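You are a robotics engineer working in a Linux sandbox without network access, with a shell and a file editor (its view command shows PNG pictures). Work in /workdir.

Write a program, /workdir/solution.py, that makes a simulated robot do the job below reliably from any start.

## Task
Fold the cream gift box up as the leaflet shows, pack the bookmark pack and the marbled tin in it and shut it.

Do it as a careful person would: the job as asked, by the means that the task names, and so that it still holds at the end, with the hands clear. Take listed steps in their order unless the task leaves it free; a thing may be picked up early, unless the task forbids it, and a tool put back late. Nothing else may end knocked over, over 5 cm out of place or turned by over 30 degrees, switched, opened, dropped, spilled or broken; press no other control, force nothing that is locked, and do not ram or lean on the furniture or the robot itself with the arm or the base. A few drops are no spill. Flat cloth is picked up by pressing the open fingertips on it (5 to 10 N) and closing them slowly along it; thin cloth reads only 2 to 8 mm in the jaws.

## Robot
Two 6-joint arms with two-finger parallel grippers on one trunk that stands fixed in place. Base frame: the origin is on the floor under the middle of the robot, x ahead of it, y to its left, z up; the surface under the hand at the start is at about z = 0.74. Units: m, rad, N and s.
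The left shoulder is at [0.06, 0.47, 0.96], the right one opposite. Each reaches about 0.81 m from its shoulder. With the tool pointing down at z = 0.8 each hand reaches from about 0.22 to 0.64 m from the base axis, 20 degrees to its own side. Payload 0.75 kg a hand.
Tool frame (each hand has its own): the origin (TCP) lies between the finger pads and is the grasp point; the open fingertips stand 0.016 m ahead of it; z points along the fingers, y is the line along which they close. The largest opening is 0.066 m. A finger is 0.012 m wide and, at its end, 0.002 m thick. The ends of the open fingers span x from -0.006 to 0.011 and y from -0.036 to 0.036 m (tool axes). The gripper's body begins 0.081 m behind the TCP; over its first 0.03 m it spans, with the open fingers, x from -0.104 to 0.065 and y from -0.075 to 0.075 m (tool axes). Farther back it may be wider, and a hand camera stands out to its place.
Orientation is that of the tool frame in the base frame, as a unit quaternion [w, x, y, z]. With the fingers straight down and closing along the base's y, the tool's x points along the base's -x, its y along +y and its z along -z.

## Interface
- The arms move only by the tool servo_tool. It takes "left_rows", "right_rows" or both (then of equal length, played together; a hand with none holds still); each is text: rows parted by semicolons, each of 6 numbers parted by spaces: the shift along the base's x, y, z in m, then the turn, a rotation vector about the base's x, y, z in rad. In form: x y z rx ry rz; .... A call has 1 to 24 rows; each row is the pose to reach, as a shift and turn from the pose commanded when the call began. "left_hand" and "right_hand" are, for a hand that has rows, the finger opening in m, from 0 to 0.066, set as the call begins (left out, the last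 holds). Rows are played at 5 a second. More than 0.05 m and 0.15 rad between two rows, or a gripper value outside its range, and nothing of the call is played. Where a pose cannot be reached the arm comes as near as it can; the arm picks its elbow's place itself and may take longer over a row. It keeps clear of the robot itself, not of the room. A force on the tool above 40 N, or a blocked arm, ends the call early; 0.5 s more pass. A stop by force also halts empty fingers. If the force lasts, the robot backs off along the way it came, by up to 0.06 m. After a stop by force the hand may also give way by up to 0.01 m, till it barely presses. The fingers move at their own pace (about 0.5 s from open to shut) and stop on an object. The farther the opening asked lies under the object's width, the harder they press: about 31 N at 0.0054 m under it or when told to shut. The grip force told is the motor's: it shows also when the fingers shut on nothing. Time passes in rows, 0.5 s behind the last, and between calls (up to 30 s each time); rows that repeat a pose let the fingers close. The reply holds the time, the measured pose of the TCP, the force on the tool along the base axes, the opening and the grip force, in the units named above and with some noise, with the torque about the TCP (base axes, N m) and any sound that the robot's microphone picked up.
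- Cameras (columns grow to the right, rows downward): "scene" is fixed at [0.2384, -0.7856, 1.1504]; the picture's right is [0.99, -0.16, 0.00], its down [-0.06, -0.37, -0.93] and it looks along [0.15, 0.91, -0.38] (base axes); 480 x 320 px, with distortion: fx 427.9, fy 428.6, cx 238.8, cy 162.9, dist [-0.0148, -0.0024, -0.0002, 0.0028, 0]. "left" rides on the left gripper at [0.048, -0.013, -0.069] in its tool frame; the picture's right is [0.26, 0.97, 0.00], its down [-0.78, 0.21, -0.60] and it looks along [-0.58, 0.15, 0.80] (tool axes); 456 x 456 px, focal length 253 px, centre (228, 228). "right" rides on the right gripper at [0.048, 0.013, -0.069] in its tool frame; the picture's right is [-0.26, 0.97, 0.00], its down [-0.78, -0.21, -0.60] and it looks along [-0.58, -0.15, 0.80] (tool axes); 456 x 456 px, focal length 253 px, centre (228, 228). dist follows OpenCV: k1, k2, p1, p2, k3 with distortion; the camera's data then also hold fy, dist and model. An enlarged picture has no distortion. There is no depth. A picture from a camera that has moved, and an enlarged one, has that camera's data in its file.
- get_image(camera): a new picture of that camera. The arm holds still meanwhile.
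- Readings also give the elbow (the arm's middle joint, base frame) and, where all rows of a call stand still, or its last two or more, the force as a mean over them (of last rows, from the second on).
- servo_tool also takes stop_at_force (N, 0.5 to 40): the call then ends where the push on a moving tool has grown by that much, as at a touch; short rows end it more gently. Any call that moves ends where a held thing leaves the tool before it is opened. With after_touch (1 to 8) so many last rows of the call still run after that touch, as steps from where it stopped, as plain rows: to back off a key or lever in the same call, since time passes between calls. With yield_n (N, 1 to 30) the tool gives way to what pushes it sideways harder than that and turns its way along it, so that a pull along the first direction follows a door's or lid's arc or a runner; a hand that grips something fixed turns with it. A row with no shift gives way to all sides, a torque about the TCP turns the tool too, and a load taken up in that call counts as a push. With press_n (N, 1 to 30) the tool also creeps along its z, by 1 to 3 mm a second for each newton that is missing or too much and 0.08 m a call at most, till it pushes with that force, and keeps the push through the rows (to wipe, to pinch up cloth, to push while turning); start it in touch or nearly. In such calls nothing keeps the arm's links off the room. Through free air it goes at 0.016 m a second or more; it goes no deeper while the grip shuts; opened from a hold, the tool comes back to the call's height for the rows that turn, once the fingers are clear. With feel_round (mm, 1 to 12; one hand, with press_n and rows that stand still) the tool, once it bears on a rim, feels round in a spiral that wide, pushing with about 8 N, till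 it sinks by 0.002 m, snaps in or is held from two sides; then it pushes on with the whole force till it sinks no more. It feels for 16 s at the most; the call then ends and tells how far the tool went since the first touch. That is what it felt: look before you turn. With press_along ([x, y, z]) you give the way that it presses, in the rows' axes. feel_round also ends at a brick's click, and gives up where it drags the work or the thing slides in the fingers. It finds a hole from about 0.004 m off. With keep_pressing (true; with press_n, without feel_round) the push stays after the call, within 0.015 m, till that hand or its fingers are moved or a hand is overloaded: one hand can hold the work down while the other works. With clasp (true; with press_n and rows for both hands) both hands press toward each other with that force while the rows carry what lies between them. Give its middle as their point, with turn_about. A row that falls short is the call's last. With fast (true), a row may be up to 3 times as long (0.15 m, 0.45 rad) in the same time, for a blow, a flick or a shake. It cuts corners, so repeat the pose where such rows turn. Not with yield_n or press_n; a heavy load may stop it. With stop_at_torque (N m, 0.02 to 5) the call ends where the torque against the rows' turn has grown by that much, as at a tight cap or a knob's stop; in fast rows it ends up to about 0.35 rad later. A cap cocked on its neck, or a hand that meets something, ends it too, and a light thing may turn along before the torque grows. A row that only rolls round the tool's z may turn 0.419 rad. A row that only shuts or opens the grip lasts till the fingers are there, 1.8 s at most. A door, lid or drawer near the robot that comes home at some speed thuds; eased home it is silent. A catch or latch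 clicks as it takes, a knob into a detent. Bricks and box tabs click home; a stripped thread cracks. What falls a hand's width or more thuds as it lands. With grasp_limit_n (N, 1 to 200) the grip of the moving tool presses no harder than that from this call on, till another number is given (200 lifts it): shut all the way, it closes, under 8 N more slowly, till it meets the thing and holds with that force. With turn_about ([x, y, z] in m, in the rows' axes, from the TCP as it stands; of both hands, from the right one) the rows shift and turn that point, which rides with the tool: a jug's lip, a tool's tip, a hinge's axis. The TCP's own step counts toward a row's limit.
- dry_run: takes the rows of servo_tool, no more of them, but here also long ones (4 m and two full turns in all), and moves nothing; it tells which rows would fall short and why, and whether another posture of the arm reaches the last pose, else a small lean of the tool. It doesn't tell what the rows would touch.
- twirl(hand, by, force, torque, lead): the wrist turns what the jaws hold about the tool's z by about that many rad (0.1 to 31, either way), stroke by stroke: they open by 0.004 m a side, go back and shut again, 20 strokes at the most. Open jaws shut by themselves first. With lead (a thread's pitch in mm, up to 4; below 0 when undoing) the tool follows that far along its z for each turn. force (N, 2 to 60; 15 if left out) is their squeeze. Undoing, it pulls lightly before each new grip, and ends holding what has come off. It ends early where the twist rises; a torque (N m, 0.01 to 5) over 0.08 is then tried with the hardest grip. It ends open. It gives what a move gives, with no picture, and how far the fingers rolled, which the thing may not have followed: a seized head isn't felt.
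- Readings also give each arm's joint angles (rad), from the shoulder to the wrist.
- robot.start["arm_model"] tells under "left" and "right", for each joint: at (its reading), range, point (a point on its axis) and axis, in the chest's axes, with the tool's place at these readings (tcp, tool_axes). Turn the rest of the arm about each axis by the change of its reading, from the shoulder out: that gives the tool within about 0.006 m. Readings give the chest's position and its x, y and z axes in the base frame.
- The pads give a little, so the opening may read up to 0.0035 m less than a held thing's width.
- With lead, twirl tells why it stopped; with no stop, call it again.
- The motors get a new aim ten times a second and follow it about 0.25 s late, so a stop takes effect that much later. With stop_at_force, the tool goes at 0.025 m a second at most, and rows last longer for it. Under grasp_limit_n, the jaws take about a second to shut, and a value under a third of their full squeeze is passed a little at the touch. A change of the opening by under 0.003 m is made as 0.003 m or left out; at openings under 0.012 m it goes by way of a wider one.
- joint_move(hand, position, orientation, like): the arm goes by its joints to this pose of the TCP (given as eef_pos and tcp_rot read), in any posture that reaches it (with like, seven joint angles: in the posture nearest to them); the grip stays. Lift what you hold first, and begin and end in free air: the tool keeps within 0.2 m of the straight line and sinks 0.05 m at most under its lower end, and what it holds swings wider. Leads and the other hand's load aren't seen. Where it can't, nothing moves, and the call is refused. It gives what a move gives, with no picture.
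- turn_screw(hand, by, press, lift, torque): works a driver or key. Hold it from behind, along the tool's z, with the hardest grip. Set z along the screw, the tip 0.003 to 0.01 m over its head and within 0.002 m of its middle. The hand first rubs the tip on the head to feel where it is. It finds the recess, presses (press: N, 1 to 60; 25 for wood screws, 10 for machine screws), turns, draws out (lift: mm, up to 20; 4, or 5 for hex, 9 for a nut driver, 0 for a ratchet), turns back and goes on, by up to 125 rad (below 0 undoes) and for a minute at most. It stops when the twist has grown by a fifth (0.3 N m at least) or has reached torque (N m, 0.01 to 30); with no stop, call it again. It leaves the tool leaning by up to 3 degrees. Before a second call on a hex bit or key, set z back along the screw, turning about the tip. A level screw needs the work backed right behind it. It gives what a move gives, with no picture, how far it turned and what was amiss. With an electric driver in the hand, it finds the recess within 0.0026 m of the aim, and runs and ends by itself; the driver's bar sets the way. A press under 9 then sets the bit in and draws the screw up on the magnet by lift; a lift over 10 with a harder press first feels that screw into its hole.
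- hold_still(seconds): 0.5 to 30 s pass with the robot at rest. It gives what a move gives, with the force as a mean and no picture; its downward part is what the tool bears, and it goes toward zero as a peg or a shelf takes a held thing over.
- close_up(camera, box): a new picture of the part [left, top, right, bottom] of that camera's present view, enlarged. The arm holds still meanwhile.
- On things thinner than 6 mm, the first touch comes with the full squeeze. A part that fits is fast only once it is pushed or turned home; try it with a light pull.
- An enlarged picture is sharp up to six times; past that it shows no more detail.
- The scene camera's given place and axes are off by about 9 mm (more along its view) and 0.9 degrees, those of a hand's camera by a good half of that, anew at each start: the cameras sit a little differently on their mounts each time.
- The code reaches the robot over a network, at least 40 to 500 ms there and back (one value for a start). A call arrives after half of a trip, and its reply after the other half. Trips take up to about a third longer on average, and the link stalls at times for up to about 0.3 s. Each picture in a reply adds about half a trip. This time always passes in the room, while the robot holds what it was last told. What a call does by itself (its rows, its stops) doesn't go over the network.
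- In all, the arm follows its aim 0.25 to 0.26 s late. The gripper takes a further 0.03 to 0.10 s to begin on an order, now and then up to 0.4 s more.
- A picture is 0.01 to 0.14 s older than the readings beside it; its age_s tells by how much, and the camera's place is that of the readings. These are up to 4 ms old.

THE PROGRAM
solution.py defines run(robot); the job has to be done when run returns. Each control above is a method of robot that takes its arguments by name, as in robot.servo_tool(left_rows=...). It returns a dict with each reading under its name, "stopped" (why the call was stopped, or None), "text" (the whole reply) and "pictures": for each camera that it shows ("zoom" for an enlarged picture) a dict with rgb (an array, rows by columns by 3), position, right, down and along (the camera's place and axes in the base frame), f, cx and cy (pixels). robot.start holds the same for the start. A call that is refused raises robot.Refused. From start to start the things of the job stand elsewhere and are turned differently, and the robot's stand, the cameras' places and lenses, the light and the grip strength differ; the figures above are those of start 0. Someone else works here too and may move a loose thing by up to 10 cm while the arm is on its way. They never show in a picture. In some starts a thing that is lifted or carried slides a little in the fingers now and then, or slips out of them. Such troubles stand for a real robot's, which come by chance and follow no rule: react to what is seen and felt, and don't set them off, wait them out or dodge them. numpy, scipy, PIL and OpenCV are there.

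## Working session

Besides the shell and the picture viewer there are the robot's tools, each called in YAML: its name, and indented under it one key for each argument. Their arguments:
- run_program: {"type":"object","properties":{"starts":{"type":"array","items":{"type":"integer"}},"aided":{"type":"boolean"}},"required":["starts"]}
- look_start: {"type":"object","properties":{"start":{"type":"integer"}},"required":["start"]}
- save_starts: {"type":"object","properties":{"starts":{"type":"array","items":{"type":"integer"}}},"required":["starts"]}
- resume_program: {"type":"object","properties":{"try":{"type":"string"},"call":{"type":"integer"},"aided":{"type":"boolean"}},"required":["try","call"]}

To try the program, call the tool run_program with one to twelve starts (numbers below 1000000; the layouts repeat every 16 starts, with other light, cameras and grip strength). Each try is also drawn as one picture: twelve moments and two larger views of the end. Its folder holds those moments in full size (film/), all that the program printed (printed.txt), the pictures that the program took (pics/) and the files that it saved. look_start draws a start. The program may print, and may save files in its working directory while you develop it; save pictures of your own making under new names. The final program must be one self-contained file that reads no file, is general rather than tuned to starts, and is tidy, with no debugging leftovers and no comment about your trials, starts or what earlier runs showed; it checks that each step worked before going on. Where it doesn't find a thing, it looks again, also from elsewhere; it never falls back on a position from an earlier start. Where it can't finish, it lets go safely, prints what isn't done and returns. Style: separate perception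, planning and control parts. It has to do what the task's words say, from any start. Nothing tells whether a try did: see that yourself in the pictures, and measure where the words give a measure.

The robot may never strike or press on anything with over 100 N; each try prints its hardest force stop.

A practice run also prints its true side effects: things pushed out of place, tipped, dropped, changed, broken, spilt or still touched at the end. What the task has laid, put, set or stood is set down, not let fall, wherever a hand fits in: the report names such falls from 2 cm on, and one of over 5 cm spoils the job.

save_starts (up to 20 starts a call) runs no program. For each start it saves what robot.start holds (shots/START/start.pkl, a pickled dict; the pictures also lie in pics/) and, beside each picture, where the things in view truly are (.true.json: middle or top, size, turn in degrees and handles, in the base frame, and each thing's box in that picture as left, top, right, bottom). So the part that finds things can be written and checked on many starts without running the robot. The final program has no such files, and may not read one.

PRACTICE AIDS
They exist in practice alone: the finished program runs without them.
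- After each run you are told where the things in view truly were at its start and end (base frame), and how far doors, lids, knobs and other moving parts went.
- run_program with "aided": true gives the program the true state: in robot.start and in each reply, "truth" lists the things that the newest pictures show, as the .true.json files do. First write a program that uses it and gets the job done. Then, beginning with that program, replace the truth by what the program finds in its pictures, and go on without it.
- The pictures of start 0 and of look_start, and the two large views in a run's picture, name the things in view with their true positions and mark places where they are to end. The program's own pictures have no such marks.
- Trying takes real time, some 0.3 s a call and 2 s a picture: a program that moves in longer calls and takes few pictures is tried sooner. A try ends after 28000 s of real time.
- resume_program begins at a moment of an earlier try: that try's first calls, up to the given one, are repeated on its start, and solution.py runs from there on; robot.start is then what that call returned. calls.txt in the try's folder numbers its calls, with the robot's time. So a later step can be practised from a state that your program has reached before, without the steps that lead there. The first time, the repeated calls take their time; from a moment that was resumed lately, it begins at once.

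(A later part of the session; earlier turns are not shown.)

run_program:
  starts: [16,28,22,18,26,31]
  aided: true

```text
start 16: the program ran to its end; ended at 1093 s after 703 calls; force stops 1, the hardest at 40 N; side effects: none; picture: runs/065_start16/film.png
truly, at the start (base frame, m): cream gift box middle [0.37, 0.105, 0.741], turned -176.0 degrees; bookmark pack middle [0.539, -0.246, 0.749], turned 161.0 degrees; cream gift box inside top [0.37, 0.104, 0.743], turned -176.0 degrees; marbled tin middle [0.386, -0.243, 0.75], turned 3.0 degrees; cream gift box back wall middle [0.377, 0.015, 0.741], turned to -0.0 degrees (shut 90.0, open 0.0); cream gift box lid flap middle [0.388, -0.15, 0.741], turned to 0.0 degrees (shut 90.0, open 0.0); cream gift box right side middle [0.255, 0.097, 0.741], turned to 0.0 degrees (shut 90.0, open 0.0); cream gift box right back ear middle [0.262, 0.008, 0.741], turned to 0.0 degrees (shut 90.0, open 0.0); cream gift box front wall middle [0.364, 0.195, 0.741], turned to -0.0 degrees (shut 90.0, open 0.0); cream gift box lid middle [0.383, -0.07, 0.741], turned to -0.0 degrees (shut 90.0, open 0.0); cream gift box left side middle [0.485, 0.113, 0.741], turned to 0.0 degrees (shut 90.0, open 0.0); cream gift box left back ear middle [0.491, 0.024, 0.741], turned to 0.0 degrees (shut 90.0, open 0.0); cream gift box wall top middle [0.362, 0.222, 0.741], turned to -0.0 degrees (shut 90.0, open 0.0); cream gift box right front ear middle [0.249, 0.189, 0.741], turned to -0.0 degrees (shut 90.0, open 0.0); cream gift box right lid wing middle [0.279, -0.08, 0.741], turned to 0.0 degrees (shut 90.0, open 0.0); cream gift box inner wall middle [0.36, 0.248, 0.741], turned to 0.0 degrees (shut 90.0,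 open 0.0)
truly, at the end (base frame, m): cream gift box middle [0.404, -0.025, 0.741], turned 2.0 degrees; bookmark pack middle [0.566, -0.189, 0.749], turned 154.0 degrees; cream gift box inside top [0.404, -0.024, 0.743], turned 2.0 degrees; marbled tin middle [0.386, -0.243, 0.75], turned 3.0 degrees; cream gift box lid flap middle [0.398, 0.187, 0.853], turned to 46.2 degrees (shut 90.0, open 0.0); cream gift box left lid wing middle [0.313, 0.123, 0.817], turned to 89.9 degrees (shut 90.0, open 0.0); cream gift box lid middle [0.4, 0.132, 0.801], turned to 0.3 degrees (shut 90.0, open 0.0); cream gift box wall top middle [0.406, -0.122, 0.781], turned to 48.6 degrees (shut 90.0, open 0.0); cream gift box right lid wing middle [0.486, 0.127, 0.817], turned to 93.6 degrees (shut 90.0, open 0.0); cream gift box inner wall middle [0.406, -0.099, 0.792], turned to 61.3 degrees (shut 90.0, open 0.0); cream gift box left front ear middle [0.34, -0.091, 0.768], turned to 89.0 degrees (shut 90.0, open 0.0); cream gift box front wall middle [0.406, -0.107, 0.76], turned to 49.8 degrees (shut 90.0, open 0.0); cream gift box back wall middle [0.402, 0.061, 0.754], turned to 32.9 degrees (shut 90.0, open 0.0); cream gift box left back ear middle [0.334, 0.037, 0.768], turned to 88.9 degrees (shut 90.0, open 0.0); cream gift box right front ear middle [0.47, -0.09, 0.767], turned to 83.5 degrees (shut 90.0, open 0.0); cream gift box left side middle [0.31, -0.028, 0.765], turned to 83.2 degrees (shut 90.0, open 0.0)
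truly, parts that move: cream gift box back wall turns from 90 (shut) to 0 (open) degrees: -0 at the start, -0.8 to 76.9 on the way, 32.9 at the end; cream gift box lid flap turns from 90 (shut) to 0 (open) degrees: 0 at the start, 0 to 98.3 on the way, 46.2 at the end; cream gift box right side turns from 90 (shut) to 0 (open) degrees: 0 at the start, -0.1 to 145.9 on the way, 85.6 at the end; cream gift box right back ear turns from 90 (shut) to 0 (open) degrees: 0 at the start, -26.8 to 158.1 on the way, 88.4 at the end; cream gift box front wall turns from 90 (shut) to 0 (open) degrees: -0 at the start, -0.2 to 90.9 on the way, 49.8 at the end; cream gift box lid turns from 90 (shut) to 0 (open) degrees: -0 at the start, -0.3 to 1.2 on the way, 0.3 at the end; cream gift box left side turns from 90 (shut) to 0 (open) degrees: 0 at the start, 0 to 148.3 on the way, 83.2 at the end; cream gift box left back ear turns from 90 (shut) to 0 (open) degrees: 0 at the start, -32.9 to 162.4 on the way, 88.9 at the end
0 things @0-47 t69 [ 366.8  106.7 -175.4] 
1 room @47-47 t69 [ 366.8  106.7 -175.4] 
REACH 57 left  1 (row 1: the arm would meet the robot's body; short by 0.007 m and 
REACH 58 left  1 (row 1: the arm would meet the robot's body; short by 0.024 m and 
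STOP 70 row 3 (right hand):  40 N (the readings are from after the stop); 
Trouble: stopped in row 3 (right hand): the force on the tool passed its limit at 40 N (the readings are from after the stop); the commanded pose is now the measured one @70
2 ready @47-131 t210 [392.3 132.7  -2.9] 
Trouble: the near side does not stay up @215
Trouble: the near side does not stay up @309
3 up @131-373 t546 [381.1 143.4   4.2] ns=81 nbe=-18 fs=85 ffe=-9 fbe=-9
4 wall @373-384 t562 [374.1 153.6   3.7] ri=6 ns=81 nfe=-18 nbe=-18 fs=85 ffe=-9 fbe=-9
5 in @384-417 t623 [376.3 154.6   3.5] ri=6 ns=83 nbe=90 fs=85 ffe=-9 fbe=88
6 in @417-470 t706 [391.7   6.6   2.6] ri=6 ns=83 nfe=87 nbe=90 fs=85 ffe=82 fbe=88
Trouble: the tabs have not clicked home @517
7 wall @470-527 t822 [390.6   8.3   1.8] fr=90 ri=70 in=107 ns=88 nfe=90 nbe=88 fs=88 ffe=90 fbe=88
8 up @527-617 t955 [400.9 -16.    2.3] fr=50 ri=53 in=62 fl=46 nfe=87 nbe=88 nw=97 fs=85 fbe=87 fw=94
9 wall @617-639 t989 [400.2 -22.6   1.9] fr=50 ri=49 in=61 ba=33 fl=46 ns=83 nfe=89 nbe=89 nw=90 fs=86 ffe=84 fbe=88
Trouble: the bookmark pack is not in the hand @650
Trouble: the box does not show @674
Trouble: the box does not show @698
FAILED 10 pack the bookmark pack @ 703  fr=50 ri=49 in=61 ba=33 fl=46 ns=83 nfe=89 nbe=89 nw=90 ffe=84 fw=94

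start 28: the program ran to its end; ended at 1143 s after 664 calls; force stops 2, the hardest at 48 N; side effects: none; picture: runs/065_start28/film.png
truly, at the start (base frame, m): cream gift box middle [0.387, 0.029, 0.741], turned 2.0 degrees; bookmark pack middle [0.295, -0.261, 0.749], turned -161.0 degrees; cream gift box inside top [0.387, 0.031, 0.743], turned 2.0 degrees; marbled tin middle [0.39, -0.251, 0.75], turned 44.0 degrees; cream gift box left side middle [0.272, 0.026, 0.741], turned to 0.0 degrees (shut 90.0, open 0.0); cream gift box left back ear middle [0.269, 0.115, 0.741], turned to 0.0 degrees (shut 90.0, open 0.0); cream gift box back wall middle [0.384, 0.119, 0.741], turned to -0.0 degrees (shut 90.0, open 0.0); cream gift box left front ear middle [0.274, -0.067, 0.741], turned to -0.0 degrees (shut 90.0, open 0.0); cream gift box left lid wing middle [0.277, 0.204, 0.741], turned to 0.0 degrees (shut 90.0, open 0.0); cream gift box front wall middle [0.389, -0.061, 0.741], turned to -0.0 degrees (shut 90.0, open 0.0); cream gift box wall top middle [0.39, -0.088, 0.741], turned to -0.0 degrees (shut 90.0, open 0.0); cream gift box lid middle [0.382, 0.204, 0.741], turned to -0.0 degrees (shut 90.0, open 0.0); cream gift box inner wall middle [0.391, -0.115, 0.741], turned to 0.0 degrees (shut 90.0, open 0.0); cream gift box right side middle [0.502, 0.032, 0.741], turned to 0.0 degrees (shut 90.0, open 0.0); cream gift box right back ear middle [0.499, 0.122, 0.741], turned to 0.0 degrees (shut 90.0, open 0.0); cream gift box right front ear middle [0.504, -0.06, 0.741], turned to -0.0 degrees (shut 90.0, open 0.0)
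truly, at the end (base frame, m): cream gift box middle [0.387, -0.009, 0.741], turned 4.0 degrees; bookmark pack middle [0.361, -0.012, 0.752], turned -86.0 degrees; cream gift box inside top [0.387, -0.007, 0.743], turned 4.0 degrees; marbled tin middle [0.443, -0.001, 0.753], turned 70.0 degrees; cream gift box lid middle [0.381, 0.074, 0.839], turned to 50.5 degrees (shut 90.0, open 0.0); cream gift box lid flap middle [0.383, 0.045, 0.909], turned to 44.4 degrees (shut 90.0, open 0.0); cream gift box left lid wing middle [0.296, 0.05, 0.838], turned to 91.8 degrees (shut 90.0, open 0.0); cream gift box wall top middle [0.392, -0.072, 0.788], turned to 91.2 degrees (shut 90.0, open 0.0); cream gift box right lid wing middle [0.469, 0.063, 0.838], turned to 92.2 degrees (shut 90.0, open 0.0); cream gift box left front ear middle [0.331, -0.077, 0.764], turned to 89.6 degrees (shut 90.0, open 0.0); cream gift box back wall middle [0.381, 0.072, 0.76], turned to 51.6 degrees (shut 90.0, open 0.0); cream gift box front wall middle [0.393, -0.075, 0.765], turned to 89.4 degrees (shut 90.0, open 0.0); cream gift box inner wall middle [0.392, -0.068, 0.765], turned to 87.9 degrees (shut 90.0, open 0.0); cream gift box left back ear middle [0.318, 0.05, 0.764], turned to 89.6 degrees (shut 90.0, open 0.0); cream gift box right back ear middle [0.447, 0.06, 0.765], turned to 88.9 degrees (shut 90.0, open 0.0); cream gift box left side middle [0.297, -0.016, 0.765], turned to 91.2 degrees (shut 90.0, open 0.0)
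truly, parts that move: cream gift box left side turns from 90 (shut) to 0 (open) degrees: 0 at the start, 0 to 146 on the way, 91.2 at the end; cream gift box left back ear turns from 90 (shut) to 0 (open) degrees: 0 at the start, -27.5 to 161.6 on the way, 89.6 at the end; cream gift box back wall turns from 90 (shut) to 0 (open) degrees: -0 at the start, -4.5 to 90.6 on the way, 51.6 at the end; cream gift box left front ear turns from 90 (shut) to 0 (open) degrees: -0 at the start, -27.6 to 152.7 on the way, 89.6 at the end; cream gift box left lid wing turns from 90 (shut) to 0 (open) degrees: 0 at the start, 0 to 163.1 on the way, 91.8 at the end; cream gift box front wall turns from 90 (shut) to 0 (open) degrees: -0 at the start, -1.5 to 91 on the way, 89.4 at the end; cream gift box wall top turns from 90 (shut) to 0 (open) degrees: -0 at the start, -0.1 to 98 on the way, 91.2 at the end; cream gift box lid turns from 90 (shut) to 0 (open) degrees: -0 at the start, -0.2 to 87.2 on the way, 50.5 at the end
0 things @0-48 t77 [385.6  30.3   2.1] 
1 room @48-48 t77 [385.6  30.3   2.1] 
2 ready @48-82 t142 [388.5 124.    1. ] 
STOP 140 row 5 (left hand):  40 N (the readings are from after the stop); 
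Trouble: stopped in row 5 (left hand): the force on the tool passed its limit at 40 N (the readings are from after the stop); the commanded pose is now the measured one @140
3 up @82-179 t290 [369.9 145.9  -0.1] ns=84 nfe=-10 nbe=-10 fs=80
4 wall @179-190 t308 [364.6 157.6   0.2] ri=6 in=4 ns=84 nfe=-10 nbe=-10 fs=80
5 in @190-223 t374 [366.4 159.8  -0. ] ri=6 ns=85 nbe=91 fs=81 fbe=89
6 in @223-266 t450 [390.4  15.5  -0.3] ri=6 in=4 ns=86 nfe=85 nbe=90 fs=81 ffe=82 fbe=89
Trouble: the tabs have not clicked home @308
STOP 325 row 2 (right hand):  48 N (the readings are from after the stop); 
Trouble: stopped in row 2 (right hand): the force on the tool passed its limit at 48 N (the readings are from after the stop); the commanded pose is now the measured one @325
7 wall @266-375 t654 [385.1  38.7   1.1] fr=90 ri=81 in=98 ns=89 nfe=90 nbe=87 fs=89 ffe=90 fbe=89
8 up @375-478 t821 [380.5  19.    1.9] fr=90 ri=81 fl=55 ns=89 nfe=90 nbe=87 nw=96 fs=89 fbe=88 fw=99
9 wall @478-515 t883 [381.3  17.9   2.2] fr=90 ri=81 in=98 fl=55 ns=89 nfe=90 nbe=91 nw=89 fs=89 ffe=90 fbe=89
10 pack @515-536 t914 [380.8  18.5   2.1] fr=90 ri=81 in=98 fl=55 ns=89 nfe=90 nbe=91 nw=89 fs=89 ffe=90 fbe=89
11 tin @536-555 t941 [381.4  18.8   2.4] fr=90 ri=81 in=98 fl=55 ns=89 nfe=90 nw=89 fs=89 ffe=90 fbe=89 fw=99
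Trouble: the lid does not stay shut @587
Trouble: the lid does not stay shut @626
Trouble: the lid does not stay shut @662
FAILED 12 shut the box @ 664  fr=89 ri=91 in=88 ba=52 li=50 fl=44 nfe=90 nbe=90 nw=92 ffe=90 fbe=89 fw=92

start 22: the program ran to its end; ended at 1018 s after 650 calls; force stops 0; side effects: none; picture: runs/065_start22/film.png
truly, at the start (base frame, m): cream gift box middle [0.478, 0.05, 0.741], turned -28.0 degrees; bookmark pack middle [0.583, -0.241, 0.749], turned 134.0 degrees; cream gift box inside top [0.479, 0.051, 0.743], turned -28.0 degrees; marbled tin middle [0.423, -0.223, 0.75], turned -40.0 degrees; cream gift box left side middle [0.376, 0.104, 0.741], turned to 0.0 degrees (shut 90.0, open 0.0); cream gift box left front ear middle [0.333, 0.022, 0.742], turned to 0.0 degrees (shut 90.0, open 0.0); cream gift box left back ear middle [0.419, 0.183, 0.741], turned to 0.0 degrees (shut 90.0, open 0.0); cream gift box front wall middle [0.435, -0.03, 0.742], turned to 0.0 degrees (shut 90.0, open 0.0); cream gift box wall top middle [0.423, -0.054, 0.742], turned to -0.0 degrees (shut 90.0, open 0.0); cream gift box back wall middle [0.52, 0.129, 0.741], turned to 0.0 degrees (shut 90.0, open 0.0); cream gift box inner wall middle [0.41, -0.077, 0.742], turned to -0.0 degrees (shut 90.0, open 0.0); cream gift box left lid wing middle [0.47, 0.256, 0.741], turned to 0.0 degrees (shut 90.0, open 0.0); cream gift box lid middle [0.56, 0.204, 0.741], turned to 0.0 degrees (shut 90.0, open 0.0); cream gift box right side middle [0.58, -0.005, 0.741], turned to -0.0 degrees (shut 90.0, open 0.0); cream gift box right front ear middle [0.536, -0.086, 0.741], turned to -0.0 degrees (shut 90.0, open 0.0); cream gift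 box right back ear middle [0.622, 0.075, 0.741], turned to 0.0 degrees (shut 90.0, open 0.0)
truly, at the end (base frame, m): cream gift box middle [0.416, -0.032, 0.741], turned -13.0 degrees; bookmark pack middle [0.392, -0.028, 0.752], turned 76.0 degrees; cream gift box inside top [0.416, -0.031, 0.743], turned -13.0 degrees; marbled tin middle [0.468, -0.043, 0.753], turned -28.0 degrees; cream gift box left lid wing middle [0.348, 0.053, 0.838], turned to 93.8 degrees (shut 90.0, open 0.0); cream gift box wall top middle [0.401, -0.094, 0.789], turned to 88.6 degrees (shut 90.0, open 0.0); cream gift box front wall middle [0.4, -0.097, 0.765], turned to 89.4 degrees (shut 90.0, open 0.0); cream gift box left front ear middle [0.341, -0.08, 0.765], turned to 89.6 degrees (shut 90.0, open 0.0); cream gift box lid flap middle [0.429, 0.024, 0.91], turned to 44.5 degrees (shut 90.0, open 0.0); cream gift box lid middle [0.435, 0.05, 0.839], turned to 49.2 degrees (shut 90.0, open 0.0); cream gift box inner wall middle [0.402, -0.09, 0.766], turned to 90.5 degrees (shut 90.0, open 0.0); cream gift box right front ear middle [0.462, -0.108, 0.765], turned to 89.6 degrees (shut 90.0, open 0.0); cream gift box left back ear middle [0.368, 0.045, 0.765], turned to 89.1 degrees (shut 90.0, open 0.0); cream gift box back wall middle [0.435, 0.047, 0.76], turned to 51.4 degrees (shut 90.0, open 0.0); cream gift box left side middle [0.327, -0.011, 0.765], turned to 90.7 degrees (shut 90.0, open 0.0); cream gift box right side middle [0.505, -0.054, 0.765], turned to 90.2 degrees (shut 90.0, open 0.0)
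truly, parts that move: cream gift box left side turns from 90 (shut) to 0 (open) degrees: 0 at the start, 0 to 144.1 on the way, 90.7 at the end; cream gift box left front ear turns from 90 (shut) to 0 (open) degrees: 0 at the start, -22.3 to 151.7 on the way, 89.6 at the end; cream gift box left back ear turns from 90 (shut) to 0 (open) degrees: 0 at the start, -22.2 to 163.7 on the way, 89.1 at the end; cream gift box front wall turns from 90 (shut) to 0 (open) degrees: 0 at the start, -0.2 to 90.6 on the way, 89.4 at the end; cream gift box wall top turns from 90 (shut) to 0 (open) degrees: -0 at the start, -0.2 to 97.8 on the way, 88.6 at the end; cream gift box back wall turns from 90 (shut) to 0 (open) degrees: 0 at the start, -5 to 90.5 on the way, 51.4 at the end; cream gift box inner wall turns from 90 (shut) to 0 (open) degrees: -0 at the start, -0.7 to 108.5 on the way, 90.5 at the end; cream gift box left lid wing turns from 90 (shut) to 0 (open) degrees: 0 at the start, 0 to 164.5 on the way, 93.8 at the end
0 things @0-47 t74 [482.4  48.  -28.4] 
1 room @47-47 t74 [482.4  48.  -28.4] 
2 ready @47-105 t165 [392.5 127.3  -1.8] 
3 up @105-195 t299 [382.8 131.1  -1.1] ns=83 nfe=-9 nbe=-9 fs=81
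4 wall @195-206 t316 [377.5 137.5  -1.4] ri=4 ns=83 nfe=-9 nbe=-9 fs=81
5 in @206-238 t374 [379.  141.8  -2. ] ri=4 ns=83 nbe=92 fs=81 fbe=87
6 in @238-289 t450 [391.3  12.5  -1.4] ri=5 ns=83 nfe=84 nbe=92 fs=82 ffe=82 fbe=87
7 wall @289-334 t527 [385.5  13.8  -2.5] fr=90 ri=80 in=99 ns=89 nfe=90 nbe=91 fs=89 ffe=90 fbe=87
8 up @334-429 t668 [399.1 -21.2  -2.5] fr=90 ri=80 in=99 fl=55 nfe=90 nbe=91 nw=98 fs=89 fbe=86 fw=90
REACH 447 left  1 (row 1: joint 2 at its end (1 is at the shoulder); short by 0.009 
REACH 448 left  1 (row 1: joint 2 at its end (1 is at the shoulder); short by 0.006 
Trouble: an arm does not reach its aim @448
Trouble: the box has moved @464
9 wall @429-493 t758 [420.7 -11.4 -13.2] fr=90 ri=81 in=98 fl=54 ns=89 nfe=90 nbe=91 nw=91 fs=89 ffe=90 fbe=88
10 pack @493-514 t787 [419.5 -10.9 -13.1] fr=90 ri=81 in=98 ba=38 fl=54 ns=89 nfe=90 nbe=91 nw=91 fs=89 ffe=90 fbe=88
11 tin @514-535 t813 [421.1 -11.2 -13.1] fr=90 ri=81 in=98 ba=38 fl=54 nfe=90 nw=91 fs=89 ffe=90 fbe=88 fw=90
Trouble: the lid does not stay shut @567
Trouble: the lid does not stay shut @609
Trouble: the lid does not stay shut @648
FAILED 12 shut the box @ 650  fr=89 ri=89 in=90 ba=51 li=49 fl=44 ns=91 nfe=90 nbe=89 nw=94 fs=90 ffe=90

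start 18: the program ran to its end; ended at 923 s after 594 calls; force stops 1, the hardest at 48 N; side effects: none; picture: runs/065_start18/film.png
truly, at the start (base frame, m): cream gift box middle [0.523, 0.286, 0.741], turned -48.0 degrees; bookmark pack middle [0.488, 0.033, 0.749], turned 137.0 degrees; cream gift box inside top [0.524, 0.287, 0.743], turned -48.0 degrees; marbled tin middle [0.349, 0.045, 0.75], turned -93.0 degrees; cream gift box left front ear middle [0.377, 0.309, 0.741], turned to -0.0 degrees (shut 90.0, open 0.0); cream gift box left side middle [0.445, 0.371, 0.741], turned to 0.0 degrees (shut 90.0, open 0.0); cream gift box front wall middle [0.456, 0.225, 0.741], turned to -0.0 degrees (shut 90.0, open 0.0); cream gift box wall top middle [0.436, 0.207, 0.741], turned to -0.0 degrees (shut 90.0, open 0.0); cream gift box inner wall middle [0.416, 0.189, 0.741], turned to 0.0 degrees (shut 90.0, open 0.0); cream gift box left back ear middle [0.512, 0.431, 0.741], turned to 0.0 degrees (shut 90.0, open 0.0); cream gift box back wall middle [0.589, 0.346, 0.741], turned to -0.0 degrees (shut 90.0, open 0.0); cream gift box right front ear middle [0.531, 0.138, 0.741], turned to -0.0 degrees (shut 90.0, open 0.0); cream gift box left lid wing middle [0.585, 0.483, 0.741], turned to 0.0 degrees (shut 90.0, open 0.0); cream gift box right side middle [0.6, 0.2, 0.741], turned to 0.0 degrees (shut 90.0, open 0.0); cream gift box lid middle [0.653, 0.403, 0.741], turned to -0.0 degrees (shut 90.0, open 0.0)
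truly, at the end (base frame, m): cream gift box middle [0.388, -0.04, 0.741], turned -1.0 degrees; bookmark pack middle [0.361, -0.038, 0.752], turned 85.0 degrees; cream gift box inside top [0.388, -0.038, 0.743], turned -1.0 degrees; cream gift box wall top middle [0.387, -0.103, 0.789], turned to 85.7 degrees (shut 90.0, open 0.0); cream gift box left front ear middle [0.324, -0.102, 0.765], turned to 89.6 degrees (shut 90.0, open 0.0); cream gift box front wall middle [0.387, -0.106, 0.765], turned to 89.4 degrees (shut 90.0, open 0.0); cream gift box lid flap middle [0.387, -0.095, 0.771], turned to 87.5 degrees (shut 90.0, open 0.0); cream gift box inner wall middle [0.387, -0.099, 0.766], turned to 93.4 degrees (shut 90.0, open 0.0); cream gift box lid middle [0.388, -0.032, 0.789], turned to 91.9 degrees (shut 90.0, open 0.0); cream gift box left lid wing middle [0.301, -0.034, 0.772], turned to 90.4 degrees (shut 90.0, open 0.0); cream gift box left side middle [0.296, -0.038, 0.765], turned to 89.1 degrees (shut 90.0, open 0.0); cream gift box left back ear middle [0.323, 0.025, 0.765], turned to 89.4 degrees (shut 90.0, open 0.0); cream gift box back wall middle [0.389, 0.028, 0.765], turned to 87.2 degrees (shut 90.0, open 0.0); cream gift box right lid wing middle [0.473, -0.037, 0.772], turned to 94.8 degrees (shut 90.0, open 0.0); cream gift box right side middle [0.48, -0.041, 0.765], turned to 89.1 degrees (shut 90.0, open 0.0); cream gift box right back ear middle [0.454, 0.023, 0.765], turned to 89.4 degrees (shut 90.0, open 0.0)
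truly, parts that move: cream gift box left front ear turns from 90 (shut) to 0 (open) degrees: -0 at the start, -24.3 to 152.9 on the way, 89.6 at the end; cream gift box left side turns from 90 (shut) to 0 (open) degrees: 0 at the start, -0.1 to 144.9 on the way, 89.1 at the end; cream gift box front wall turns from 90 (shut) to 0 (open) degrees: -0 at the start, -0.2 to 90.9 on the way, 89.4 at the end; cream gift box wall top turns from 90 (shut) to 0 (open) degrees: -0 at the start, -0.1 to 98.3 on the way, 85.7 at the end; cream gift box inner wall turns from 90 (shut) to 0 (open) degrees: 0 at the start, -0.3 to 108.4 on the way, 93.4 at the end; cream gift box left back ear turns from 90 (shut) to 0 (open) degrees: 0 at the start, -24.3 to 162.8 on the way, 89.4 at the end; cream gift box back wall turns from 90 (shut) to 0 (open) degrees: -0 at the start, -11.4 to 90.5 on the way, 87.2 at the end; cream gift box right front ear turns from 90 (shut) to 0 (open) degrees: -0 at the start, -27.2 to 148.2 on the way, 89.6 at the end
0 things @0-47 t73 [521.5 280.1 -48.1] 
1 room @47-78 t121 [521.5 280.1 -48.1] 
2 ready @78-140 t217 [394.5 133.9  -0.2] 
3 up @140-218 t332 [374.9 137.8   0.3] ns=83 nfe=-8 nbe=-8 fs=85 ffe=-9 fbe=-9
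4 wall @218-229 t347 [371.2 147.8  -0.3] ri=7 ns=83 nfe=-8 nbe=-8 fs=85 ffe=-9 fbe=-9
5 in @229-260 t406 [372.6 149.7  -0.7] ri=7 ns=84 nbe=91 fs=83 ffe=-9 fbe=88
6 in @260-312 t486 [393.    7.    0.1] ri=7 ns=83 nfe=84 nbe=90 fs=85 ffe=82 fbe=88
7 wall @312-356 t560 [391.2   6.6  -0.3] fr=89 ri=82 in=97 ns=89 nfe=90 nbe=90 fs=89 ffe=90 fbe=88
STOP 430 row 2 (left hand):  48 N (the readings are from after the stop); 
Trouble: stopped in row 2 (left hand): the force on the tool passed its limit at 48 N (the readings are from after the stop); the commanded pose is now the measured one @430
8 up @356-446 t694 [387.3 -20.9  -0.9] fr=89 ri=82 in=97 fl=55 nfe=90 nbe=89 nw=94 ffe=90 fbe=87 fw=96
REACH 468 left  6 (row 6: joint 2 at its end (1 is at the shoulder); short by 0.008 
Trouble: an arm does not reach its aim @468
9 wall @446-500 t771 [386.3 -33.6  -1. ] fr=89 ri=82 in=97 fl=50 ns=89 nfe=90 nbe=89 nw=90 fs=89 ffe=90 fbe=88
10 pack @500-526 t804 [386.7 -35.2  -0.9] fr=89 ri=82 in=97 ba=34 fl=50 ns=89 nfe=90 nbe=89 nw=90 fs=89 ffe=90 fbe=88
11 tin @526-545 t829 [385.8 -33.9  -1. ] fr=89 ri=82 in=97 ba=34 fl=50 nbe=89 nw=90 fs=89 ffe=90 fbe=88 fw=96
Trouble: the lid does not stay shut @574
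12 box @545-592 t913 [385.6 -40.9  -1.1] fr=89 ri=86 in=93 ba=87 li=92 fl=88 ns=89 nfe=90 nbe=89 nw=90 ffe=90 fw=95

start 26: the program ran to its end; ended at 713 s after 436 calls; force stops 1, the hardest at 40 N; side effects: none; picture: runs/065_start26/film.png
truly, at the start (base frame, m): cream gift box middle [0.504, 0.131, 0.741], turned 164.0 degrees; bookmark pack middle [0.597, -0.312, 0.749], turned -127.0 degrees; cream gift box inside top [0.504, 0.129, 0.743], turned 164.0 degrees; marbled tin middle [0.619, -0.211, 0.75], turned 50.0 degrees; cream gift box right back ear middle [0.369, 0.077, 0.741], turned to 0.0 degrees (shut 90.0, open 0.0); cream gift box right side middle [0.394, 0.163, 0.741], turned to 0.0 degrees (shut 90.0, open 0.0); cream gift box right lid wing middle [0.354, -0.011, 0.741], turned to 0.0 degrees (shut 90.0, open 0.0); cream gift box right front ear middle [0.42, 0.252, 0.741], turned to -0.0 degrees (shut 90.0, open 0.0); cream gift box back wall middle [0.479, 0.044, 0.741], turned to -0.0 degrees (shut 90.0, open 0.0); cream gift box lid middle [0.456, -0.037, 0.741], turned to -0.0 degrees (shut 90.0, open 0.0); cream gift box front wall middle [0.53, 0.218, 0.741], turned to -0.0 degrees (shut 90.0, open 0.0); cream gift box wall top middle [0.537, 0.243, 0.741], turned to -0.0 degrees (shut 90.0, open 0.0); cream gift box lid flap middle [0.433, -0.115, 0.741], turned to 0.0 degrees (shut 90.0, open 0.0); cream gift box inner wall middle [0.544, 0.269, 0.741], turned to 0.0 degrees (shut 90.0, open 0.0); cream gift box left back ear middle [0.59, 0.013, 0.741], turned to 0.0 degrees (shut 90.0, open 0.0); cream gift box left side middle [0.615, 0.099, 0.741], turned to 0.0 degrees (shut 90.0, open 0.0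)
truly, at the end (base frame, m): cream gift box middle [0.126, 0.41, 0.057], turned 13.0 degrees; bookmark pack middle [0.597, -0.312, 0.749], turned -127.0 degrees; marbled tin middle [0.619, -0.211, 0.75], turned 50.0 degrees
truly, parts that move: cream gift box right back ear turns from 90 (shut) to 0 (open) degrees: 0 at the start, -22.1 to 156.4 on the way, 87.6 at the end; cream gift box right side turns from 90 (shut) to 0 (open) degrees: 0 at the start, 0 to 144.2 on the way, 88.8 at the end; cream gift box right lid wing turns from 90 (shut) to 0 (open) degrees: 0 at the start, 0 to 0.9 on the way, 0.9 at the end; cream gift box right front ear turns from 90 (shut) to 0 (open) degrees: -0 at the start, -22.2 to 149 on the way, 89.6 at the end; cream gift box back wall turns from 90 (shut) to 0 (open) degrees: -0 at the start, -24.8 to 16.5 on the way, 2 at the end; cream gift box lid turns from 90 (shut) to 0 (open) degrees: -0 at the start, -32.4 to 30.7 on the way, 13 at the end; cream gift box front wall turns from 90 (shut) to 0 (open) degrees: -0 at the start, -1.6 to 91.4 on the way, 89.5 at the end; cream gift box wall top turns from 90 (shut) to 0 (open) degrees: -0 at the start, -0.2 to 97.8 on the way, 79.3 at the end
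0 things @0-47 t74 [498.1 129.4 163.7] 
1 room @47-47 t74 [498.1 129.4 163.7] 
2 ready @47-136 t218 [436.5 158.6   2.5] 
3 up @136-221 t342 [419.4 165.1   2.9] ns=80 fs=84 ffe=-6 fbe=-6
4 wall @221-232 t357 [415.9 170.4   2.5] ri=7 ns=80 fs=84 ffe=-6 fbe=-6
5 in @232-277 t437 [411.1 107.2  -5.5] ri=6 ns=82 nbe=90 fs=84 ffe=-6 fbe=88
6 in @277-333 t521 [415.2   2.5  -4.9] ri=6 ns=82 nfe=82 nbe=90 fs=79 ffe=82 fbe=88
7 wall @333-379 t599 [410.9  -1.   -4.4] fr=90 ri=79 in=100 li=4 ns=89 nfe=90 nbe=90 fs=89 ffe=90 fbe=88
STOP 397 row 3 (left hand):  40 N (the readings are from after the stop); 
Trouble: stopped in row 3 (left hand): the force on the tool passed its limit at 40 N (the readings are from after the stop); the commanded pose is now the measured one @397
Trouble: the box cannot be made out @417
Trouble: the box cannot be made out @434
FAILED 8 fold the wings and the flap up @ 436

start 31: the program ran to its end; ended at 875 s after 515 calls; force stops 3, the hardest at 40 N; side effects: none; picture: runs/065_start31/film.png
truly, at the start (base frame, m): cream gift box middle [0.318, -0.036, 0.741], turned -26.0 degrees; bookmark pack middle [0.537, -0.243, 0.749], turned -124.0 degrees; cream gift box inside top [0.319, -0.034, 0.743], turned -26.0 degrees; marbled tin middle [0.398, -0.278, 0.75], turned -24.0 degrees; cream gift box left back ear middle [0.254, 0.095, 0.741], turned to 0.0 degrees (shut 90.0, open 0.0); cream gift box back wall middle [0.357, 0.046, 0.741], turned to -0.0 degrees (shut 90.0, open 0.0); cream gift box left side middle [0.214, 0.014, 0.741], turned to 0.0 degrees (shut 90.0, open 0.0); cream gift box right front ear middle [0.382, -0.169, 0.741], turned to -0.0 degrees (shut 90.0, open 0.0); cream gift box left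 lid wing middle [0.301, 0.17, 0.741], turned to 0.0 degrees (shut 90.0, open 0.0); cream gift box lid middle [0.394, 0.122, 0.741], turned to -0.0 degrees (shut 90.0, open 0.0); cream gift box inner wall middle [0.256, -0.165, 0.741], turned to 0.0 degrees (shut 90.0, open 0.0); cream gift box front wall middle [0.279, -0.117, 0.741], turned to -0.0 degrees (shut 90.0, open 0.0); cream gift box wall top middle [0.267, -0.141, 0.741], turned to -0.0 degrees (shut 90.0, open 0.0); cream gift box right back ear middle [0.461, -0.005, 0.741], turned to 0.0 degrees (shut 90.0, open 0.0); cream gift box right side middle [0.422, -0.085, 0.741], turned to 0.0 degrees (shut 90.0, open 0.0); cream gift box lid flap middle [0.429, 0.195, 0.741], turned to 0.0 degrees (shut 90.0, open 0.0)
truly, at the end (base frame, m): cream gift box middle [0.386, -0.003, 0.741], turned -7.0 degrees; bookmark pack middle [0.36, 0.003, 0.752], turned -97.0 degrees; cream gift box inside top [0.386, -0.002, 0.743], turned -7.0 degrees; marbled tin middle [0.442, -0.008, 0.753], turned 3.0 degrees; cream gift box lid flap middle [0.38, -0.056, 0.807], turned to 89.4 degrees (shut 90.0, open 0.0); cream gift box wall top middle [0.378, -0.066, 0.789], turned to 88.0 degrees (shut 90.0, open 0.0); cream gift box front wall middle [0.378, -0.07, 0.765], turned to 89.3 degrees (shut 90.0, open 0.0); cream gift box inner wall middle [0.379, -0.063, 0.766], turned to 91.1 degrees (shut 90.0, open 0.0); cream gift box left back ear middle [0.329, 0.068, 0.765], turned to 89.2 degrees (shut 90.0, open 0.0); cream gift box back wall middle [0.395, 0.065, 0.765], turned to 85.5 degrees (shut 90.0, open 0.0); cream gift box lid middle [0.388, 0.008, 0.807], turned to 77.0 degrees (shut 90.0, open 0.0); cream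 gift box left lid wing middle [0.3, 0.011, 0.791], turned to 89.7 degrees (shut 90.0, open 0.0); cream gift box right back ear middle [0.458, 0.051, 0.764], turned to 90.6 degrees (shut 90.0, open 0.0); cream gift box left side middle [0.295, 0.008, 0.765], turned to 89.1 degrees (shut 90.0, open 0.0); cream gift box right lid wing middle [0.472, -0.01, 0.791], turned to 94.4 degrees (shut 90.0, open 0.0); cream gift box right side middle [0.476, -0.014, 0.765], turned to 91.6 degrees (shut 90.0, open 0.0)
truly, parts that move: cream gift box left back ear turns from 90 (shut) to 0 (open) degrees: 0 at the start, -27.9 to 161.8 on the way, 89.2 at the end; cream gift box back wall turns from 90 (shut) to 0 (open) degrees: -0 at the start, -11.8 to 90.6 on the way, 85.5 at the end; cream gift box left side turns from 90 (shut) to 0 (open) degrees: 0 at the start, 0 to 146.4 on the way, 89.1 at the end; cream gift box right front ear turns from 90 (shut) to 0 (open) degrees: -0 at the start, -20.6 to 148.5 on the way, 89.6 at the end; cream gift box left lid wing turns from 90 (shut) to 0 (open) degrees: 0 at the start, 0 to 161.7 on the way, 89.7 at the end; cream gift box lid turns from 90 (shut) to 0 (open) degrees: -0 at the start, -0.2 to 77 on the way, 77 at the end; cream gift box inner wall turns from 90 (shut) to 0 (open) degrees: 0 at the start, -0.3 to 106.8 on the way, 91.1 at the end; cream gift box front wall turns from 90 (shut) to 0 (open) degrees: -0 at the start, -0.2 to 90.6 on the way, 89.3 at the end
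0 things @0-49 t78 [320.  -33.7 -25.6] 
1 room @49-49 t78 [320.  -33.7 -25.6] 
2 ready @49-87 t153 [388.3 124.9  -1.5] 
STOP 102 row 6 (left hand):  40 N (the readings are from after the stop); 
Trouble: stopped in row 6 (left hand): the force on the tool passed its limit at 40 N (the readings are from after the stop); the commanded pose is now the measured one @102
3 up @87-174 t289 [375.6 134.3  -2.4] ns=84 nfe=-10 nbe=-10 fs=84 ffe=-5 fbe=-5
4 wall @174-185 t307 [371.5 143.3  -2.7] ri=7 ns=84 nfe=-10 nbe=-10 fs=84 ffe=-5 fbe=-5
5 in @185-217 t369 [368.3 146.5  -2. ] ri=7 ns=85 nbe=90 fs=84 ffe=-5 fbe=88
6 in @217-259 t446 [389.5  18.8  -3.3] ri=7 ns=86 nfe=85 nbe=90 fs=82 ffe=83 fbe=88
7 wall @259-303 t525 [386.5  19.8  -4.4] fr=90 ri=80 in=99 ns=89 nfe=90 nbe=88 fs=89 ffe=90 fbe=87
8 up @303-388 t662 [382.1   4.9  -5.5] fr=90 ri=80 in=99 fl=51 ns=89 nbe=88 nw=95 fs=89 fbe=87 fw=94
9 wall @388-425 t723 [385.4   5.7  -6.5] fr=90 ri=80 in=99 ba=36 fl=50 ns=89 nbe=89 nw=90 fs=92 ffe=90 fbe=92
10 pack @425-446 t756 [385.7   7.6  -6.5] fr=90 ri=80 in=99 ba=36 fl=50 ns=89 nbe=89 nw=90 fs=92 ffe=90 fbe=92
11 tin @446-465 t783 [385.2   7.3  -6.3] fr=90 ri=80 in=99 ba=36 fl=50 nbe=89 nw=90 fs=92 ffe=90 fbe=92 fw=94
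Trouble: the lid does not stay shut @494
STOP 500 row 9 (left hand):  40 N (the readings are from after the stop); 
Trouble: stopped in row 9 (left hand): the force on the tool passed its limit at 40 N (the readings are from after the stop); the commanded pose is now the measured one @500
STOP 511 row 8 (right hand):  40 N (the readings are from after the stop) (hand on the other arm); 
Trouble: stopped in row 8 (right hand): the force on the tool passed its limit at 40 N (the readings are from after the stop) (hand on the other arm); the commanded pose is now the measured one @511
FAILED 12 shut the box @ 515  fr=89 ri=88 in=91 ba=86 li=77 fl=89 ns=89 nbe=89 nw=90 ffe=90 fbe=91 fw=94
```

```bash
cd /workdir; cat tools/lg.sh; echo; echo "--- 28 shut"; tools/lg.sh 065_start28 555 592 230
```

```text
#!/bin/bash
# lg.sh run from to [width]
awk -v a=$2 -v b=$3 '{n=($1=="LOOK"||$1=="STOP"||$1=="REACH"||$1=="SIGHT")?$2:$1; if(n+0>=a&&n+0<=b&&$1!="REACH")print}' /workdir/runs/$1/log.txt | sed 's/  */ /g; s/\[ /[/g; s/ \]/]/g; s/^ //; s/ at / /g; s/ miss / m/g; s/hand out of reach, approached as far as the arm can/OOR/' | cut -c1-${4:-150}

--- 28 shut
LOOK 555 r box ok=1 q=0.69 n=221 tries=1 cpu0.2 spot [381.4 18.8 2.4] d[0.2 0. 0.] bias [-0.1 0. 0.3] err [-1.1 2.3 0.8] fr=91/90~1 ri=83/81~2 in=95/98~2 li=2/0~2 fl=54/55~2 ns=90/89~1 nfe=86/90~2 nw=95/89~2 fs=90/89~1 ffe=87/90~1
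556 t944 R n3 [-15.8 1.6 250.8] m[-2.1 1. -0.7] w65.9 F[-2. -3. -5.] | fr=90 ri=81 in=98 ba=36 fl=55 ns=89 nfe=90 nbe=91 nw=89 ffe=90 fw=99
557 t945 R n3 [-15. 1.4 225.6] m[-1.3 0.8 -4.] w65.9 F[11. 21. 3.] | fr=90 ri=81 in=98 fl=55 ns=89 nfe=90 nbe=91 nw=89 ffe=90 fbe=89 fw=99
LOOK 558 r box ok=1 q=0.86 n=349 tries=1 cpu3.7 spot [381. 18.6 2.3] d[-0.3 -0.2 -0.1] bias [0.1 0.1 0.1] err [-1.3 2.1 0.7] fr=91/90~1 ri=83/81~2 in=95/98~1 fl=48/55~5 ns=90/89~1 nfe=86/90~2 nbe=90/91~1 nw=95/89~2 ffe=87/90~2 fbe
559 t952 R n15 [1.5 -57. 116.4] m[1.5 -1. 0.4] w65.9 F[2. 1. 3.] | fr=90 ri=81 in=98 fl=55 ns=89 nfe=90 nbe=91 nw=89 fs=89 ffe=90 fbe=89
560 t954 R n3 [1.3 -56. 93.9] m[1.3 -0. -0.1] w65.9 F[2. 1. 4.] | fr=90 ri=81 in=98 ba=36 fl=55 ns=89 nfe=90 nbe=91 nw=89 fs=89 ffe=90 fbe=89
LOOK 561 r box ok=1 q=0.77 n=186 tries=1 cpu0.5 spot [381.4 19.5 2.1] d[0.3 0.9 -0.1] bias [-0.1 -0.4 0.9] err [-0.9 3. 0.5] fr=89/90~1 ri=83/81~2 in=95/98~2 ba=36/36~2 fl=48/55~5 ns=90/89~2 nfe=86/90~1 nbe=90/91~2 nw=95/89~2 fs=9
562 t957 L n8 [0.1 244.1 64.6] m[0.1 1.4 1.3] w65.9 F[2. 0. 3.] | fr=90 ri=81 in=98 fl=55 ns=89 nfe=90 nw=89 fs=89 ffe=90 fbe=89 fw=99
563 t958 L n3 [0.3 244. 41.] m[0.3 1.3 -0.4] w65.9 F[-5. 2. 4.] | fr=90 ri=81 in=98 fl=55 ns=89 nfe=90 nw=89 fs=89 ffe=90 fbe=89 fw=99
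564 t960 R n5 [-0.3 -55.9 82.9] m[-0.3 0.1 -0.1] w0.0 F[3. 0. 4.] | fr=90 ri=81 in=98 fl=55 ns=89 nfe=90 nw=89 fs=89 ffe=90 fbe=89 fw=99
565 t961 R n3 [-1.3 -55.5 60.6] m[-1.3 0.5 -0.4] w0.0 F[-6. -4. 4.] | fr=90 ri=81 in=98 fl=55 ns=89 nfe=90 nw=89 fs=89 ffe=90 fbe=89 fw=99
566 t963 R n4 [-1.4 -55.2 49.8] m[-1.4 0.8 0.8] w0.0 F[-4. -3. 17.] | fr=90 ri=82 in=96 fl=55 ns=89 nfe=90 nw=89 fs=89 ffe=90 fbe=89 fw=99
567 t966 L n9 [-0.8 78.8 111.9] m[-0.8 -0.1 -0.9] w65.9 F[-6. 6. 4.] | fr=90 ri=84 in=96 ba=90 li=8 fl=55 ns=89 nfe=90 nw=89 fs=89 ffe=90 fw=99
568 t968 L n7 [-0.6 52.7 68.3] m[-0.6 -2.4 2.1] w65.9 F[-4. 6. 6.] | fr=90 ri=84 in=95 ba=90 li=45 fl=54 nfe=90 nbe=91 nw=89 ffe=90 fbe=90 fw=99
569 t969 L n3 [-0.5 45.4 57.7] m[-0.5 0.5 -1.7] w65.9 F[-5. 6. 5.] | fr=90 ri=84 in=95 ba=91 li=59 fl=54 nfe=90 nbe=91 nw=89 ffe=90 fbe=90 fw=99
570 t970 R n3 [-0.6 -55.6 52.9] m[-0.6 -0.6 -4.1] w0.0 F[7. 6. -8.] | fr=89 ri=84 in=95 ba=91 li=59 fl=51 nfe=90 nbe=91 nw=89 ffe=90 fbe=90 fw=99
571 t972 R n6 [-2.6 -71. 111.2] m[-2.6 1.8 -0.8] w0.0 F[-6. -6. 2.] | fr=89 ri=84 in=95 ba=90 li=59 fl=51 nfe=90 nbe=91 nw=89 fs=89 fbe=90 fw=99
572 t974 R n4 [-0.6 -60.1 90.9] m[-0.6 0.6 -1.6] w0.0 F[-8. -8. 4.] | fr=89 ri=84 in=95 ba=89 li=61 fl=75 nfe=90 nbe=91 nw=89 ffe=90 fbe=90 fw=99
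573 t975 L n3 [-0.3 45.5 54.2] m[-0.3 1.5 -1.5] w65.9 F[-4. 5. 5.] R n3 [-1.9 -51.5 74.6] m[-1.9 3.1 1.8] w0.0 F[-8. -8. 4.] | fr=89 ri=84 in=95 ba=87 li=69 fl=89 nfe=90 nbe=91 nw=89 ffe=90 fbe=89 fw=99
574 t976 L n3 [1.2 44.2 49.8] m[1.2 2.7 -0.6] w65.9 F[-5. 9. 6.] R n3 [-0.8 -53.3 62.4] m[-0.8 2.3 2.6] w0.0 F[3. -2. 5.] | fr=89 ri=84 in=95 ba=88 li=72 fl=94 nfe=90 nbe=91 nw=89 ffe=90 fbe=89 fw=99
575 t978 L n2 [2.8 42.1 47.7] m[2.8 1.9 0.9] w65.9 F[-6. 10. 10.] R n2 [0.1 -57.1 51.5] m[0.1 0.8 -0.] w0.0 F[2. -2. 5.] | fr=89 ri=84 in=95 ba=90 li=71 fl=96 nfe=90 nbe=91 nw=89 ffe=90 fbe=90 fw=99
576 t979 L n2 [4.6 39.9 47.1] m[4.6 1.1 6.] w65.9 F[-6. 14. 16.] | fr=89 ri=84 in=95 ba=91 li=71 fl=96 nfe=90 nbe=91 nw=89 ffe=90 fbe=91 fw=99
577 t980 R n3 [0.7 -110.2 77.7] m[0.7 -0.2 -2.3] w0.0 F[7. 7. -6.] | fr=89 ri=84 in=95 ba=90 li=72 fl=96 nfe=90 nbe=91 nw=89 ffe=90 fbe=90 fw=99
578 t981 L n3 [5.6 32. 46.2] m[5.6 -5.8 13.6] w66.1 F[-6. 12. 25.] | fr=89 ri=84 in=95 ba=90 li=71 fl=96 nfe=90 nbe=91 nw=89 ffe=90 fbe=90 fw=99
579 t983 L n5 [1. 77.6 121.8] m[1. -0.2 -1.7] w65.9 F[7. -6. -4.] | fr=89 ri=84 in=95 ba=61 li=46 fl=55 nfe=90 nbe=90 nw=89 ffe=90 fbe=89 fw=99
580 t985 L n5 [-41. 251.4 222.6] m[0.9 -0.9 0.6] w65.9 F[6. -6. -0.] | fr=89 ri=84 in=95 ba=50 fl=55 ns=89 nfe=90 nbe=90 fs=89 ffe=90 fbe=89 fw=99
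581 t986 L n3 [-40. 253.3 200.3] m[1.9 1. 0.3] w65.9 F[1. -1. 4.] | fr=89 ri=84 in=95 ba=50 li=40 fl=55 ns=89 nfe=90 nbe=90 fs=89 ffe=90 fbe=89
582 t989 R n9 [-3. -50.7 243.4] m[-1.1 1. -1.3] w65.9 F[-9. -7. -3.] | fr=89 ri=84 in=95 li=40 fl=55 ns=89 nfe=90 nbe=90 nw=89 fs=89 ffe=90 fw=99
583 t990 R n3 [-4. -50. 222.6] m[-2.1 1.7 -0.1] w65.9 F[2. 1. 4.] | fr=89 ri=84 in=95 li=40 fl=55 ns=89 nfe=90 nbe=90 nw=89 fs=89 ffe=90 fw=99
LOOK 584 r box ok=1 q=0.79 n=309 tries=1 cpu4.0 spot [382.5 11.5 2.2] d[1.2 -8. 0.] bias [-0. 0.6 -0.] err [-1.2 3.9 0.5] fr=89/89~1 ri=83/84~2 in=95/95~2 li=22/40~4 fl=50/55~5 ns=90/89~1 nfe=86/90~2 nbe=90/90~1 nw=95/89~2 fs=91/8
585 t999 R n17 [53.7 -119.9 267.5] m[0.5 -0.2 -1.4] w65.9 F[-0. 0. -5.] | fr=89 ri=84 in=95 ba=50 li=40 fl=55 nfe=90 nbe=90 nw=89 fs=89 ffe=90 fw=99
586 t1000 R n3 [53.6 -119.4 247.1] m[0.4 0.3 0.2] w65.9 F[1. 0. 4.] | fr=89 ri=84 in=95 ba=50 li=40 fl=55 nfe=90 nbe=90 nw=89 fs=89 ffe=90 fw=99
LOOK 587 r box ok=1 q=0.81 n=374 tries=1 cpu4.2 spot [382.9 11.4 2.1] d[0.4 -0.1 -0.] bias [-0.2 0.1 0.5] err [-1. 3.9 0.5] fr=89/89~1 ri=83/84~2 in=95/95~2 ba=55/50~2 li=35/40~3 fl=55/55~3 nfe=86/90~2 nbe=90/90~2 nw=94/89~2 fs=90
588 t1005 L n1 [-42. 261.3 201.7] m[1.1 0.9 -0.3] w65.9 F[1. -1. -5.] | fr=89 ri=84 in=95 ba=50 li=40 fl=55 nfe=90 nbe=90 nw=89 fs=89 ffe=90 fw=99
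589 t1007 L n5 [-42.4 261.7 246.2] m[0.8 1.3 -0.8] w65.9 F[2. -1. -5.] | fr=89 ri=84 in=95 li=40 fl=55 ns=89 nfe=90 nw=89 fs=89 ffe=90 fbe=89 fw=99
590 t1008 L n2 [-42. 261.6 258.9] m[1.1 1.1 -0.1] w65.9 F[1. -1. -6.] | fr=89 ri=84 in=95 li=40 fl=55 ns=89 nfe=90 nw=89 fs=89 ffe=90 fbe=89 fw=99
591 t1009 L n2 [-41.6 261.6 223.4] m[1.5 1.2 1.4] w65.9 F[1. -0. 2.] | fr=89 ri=84 in=95 ba=50 li=40 fl=55 nfe=90 nbe=90 nw=89 fs=89 ffe=90 fw=99
592 t1010 L n3 [-40.7 261.1 200.1] m[2.4 0.7 0.1] w65.9 F[1. -0. 4.] | fr=89 ri=84 in=95 ba=50 li=40 fl=55 nfe=90 nbe=90 nw=89 fs=89 ffe=90 fw=99
```

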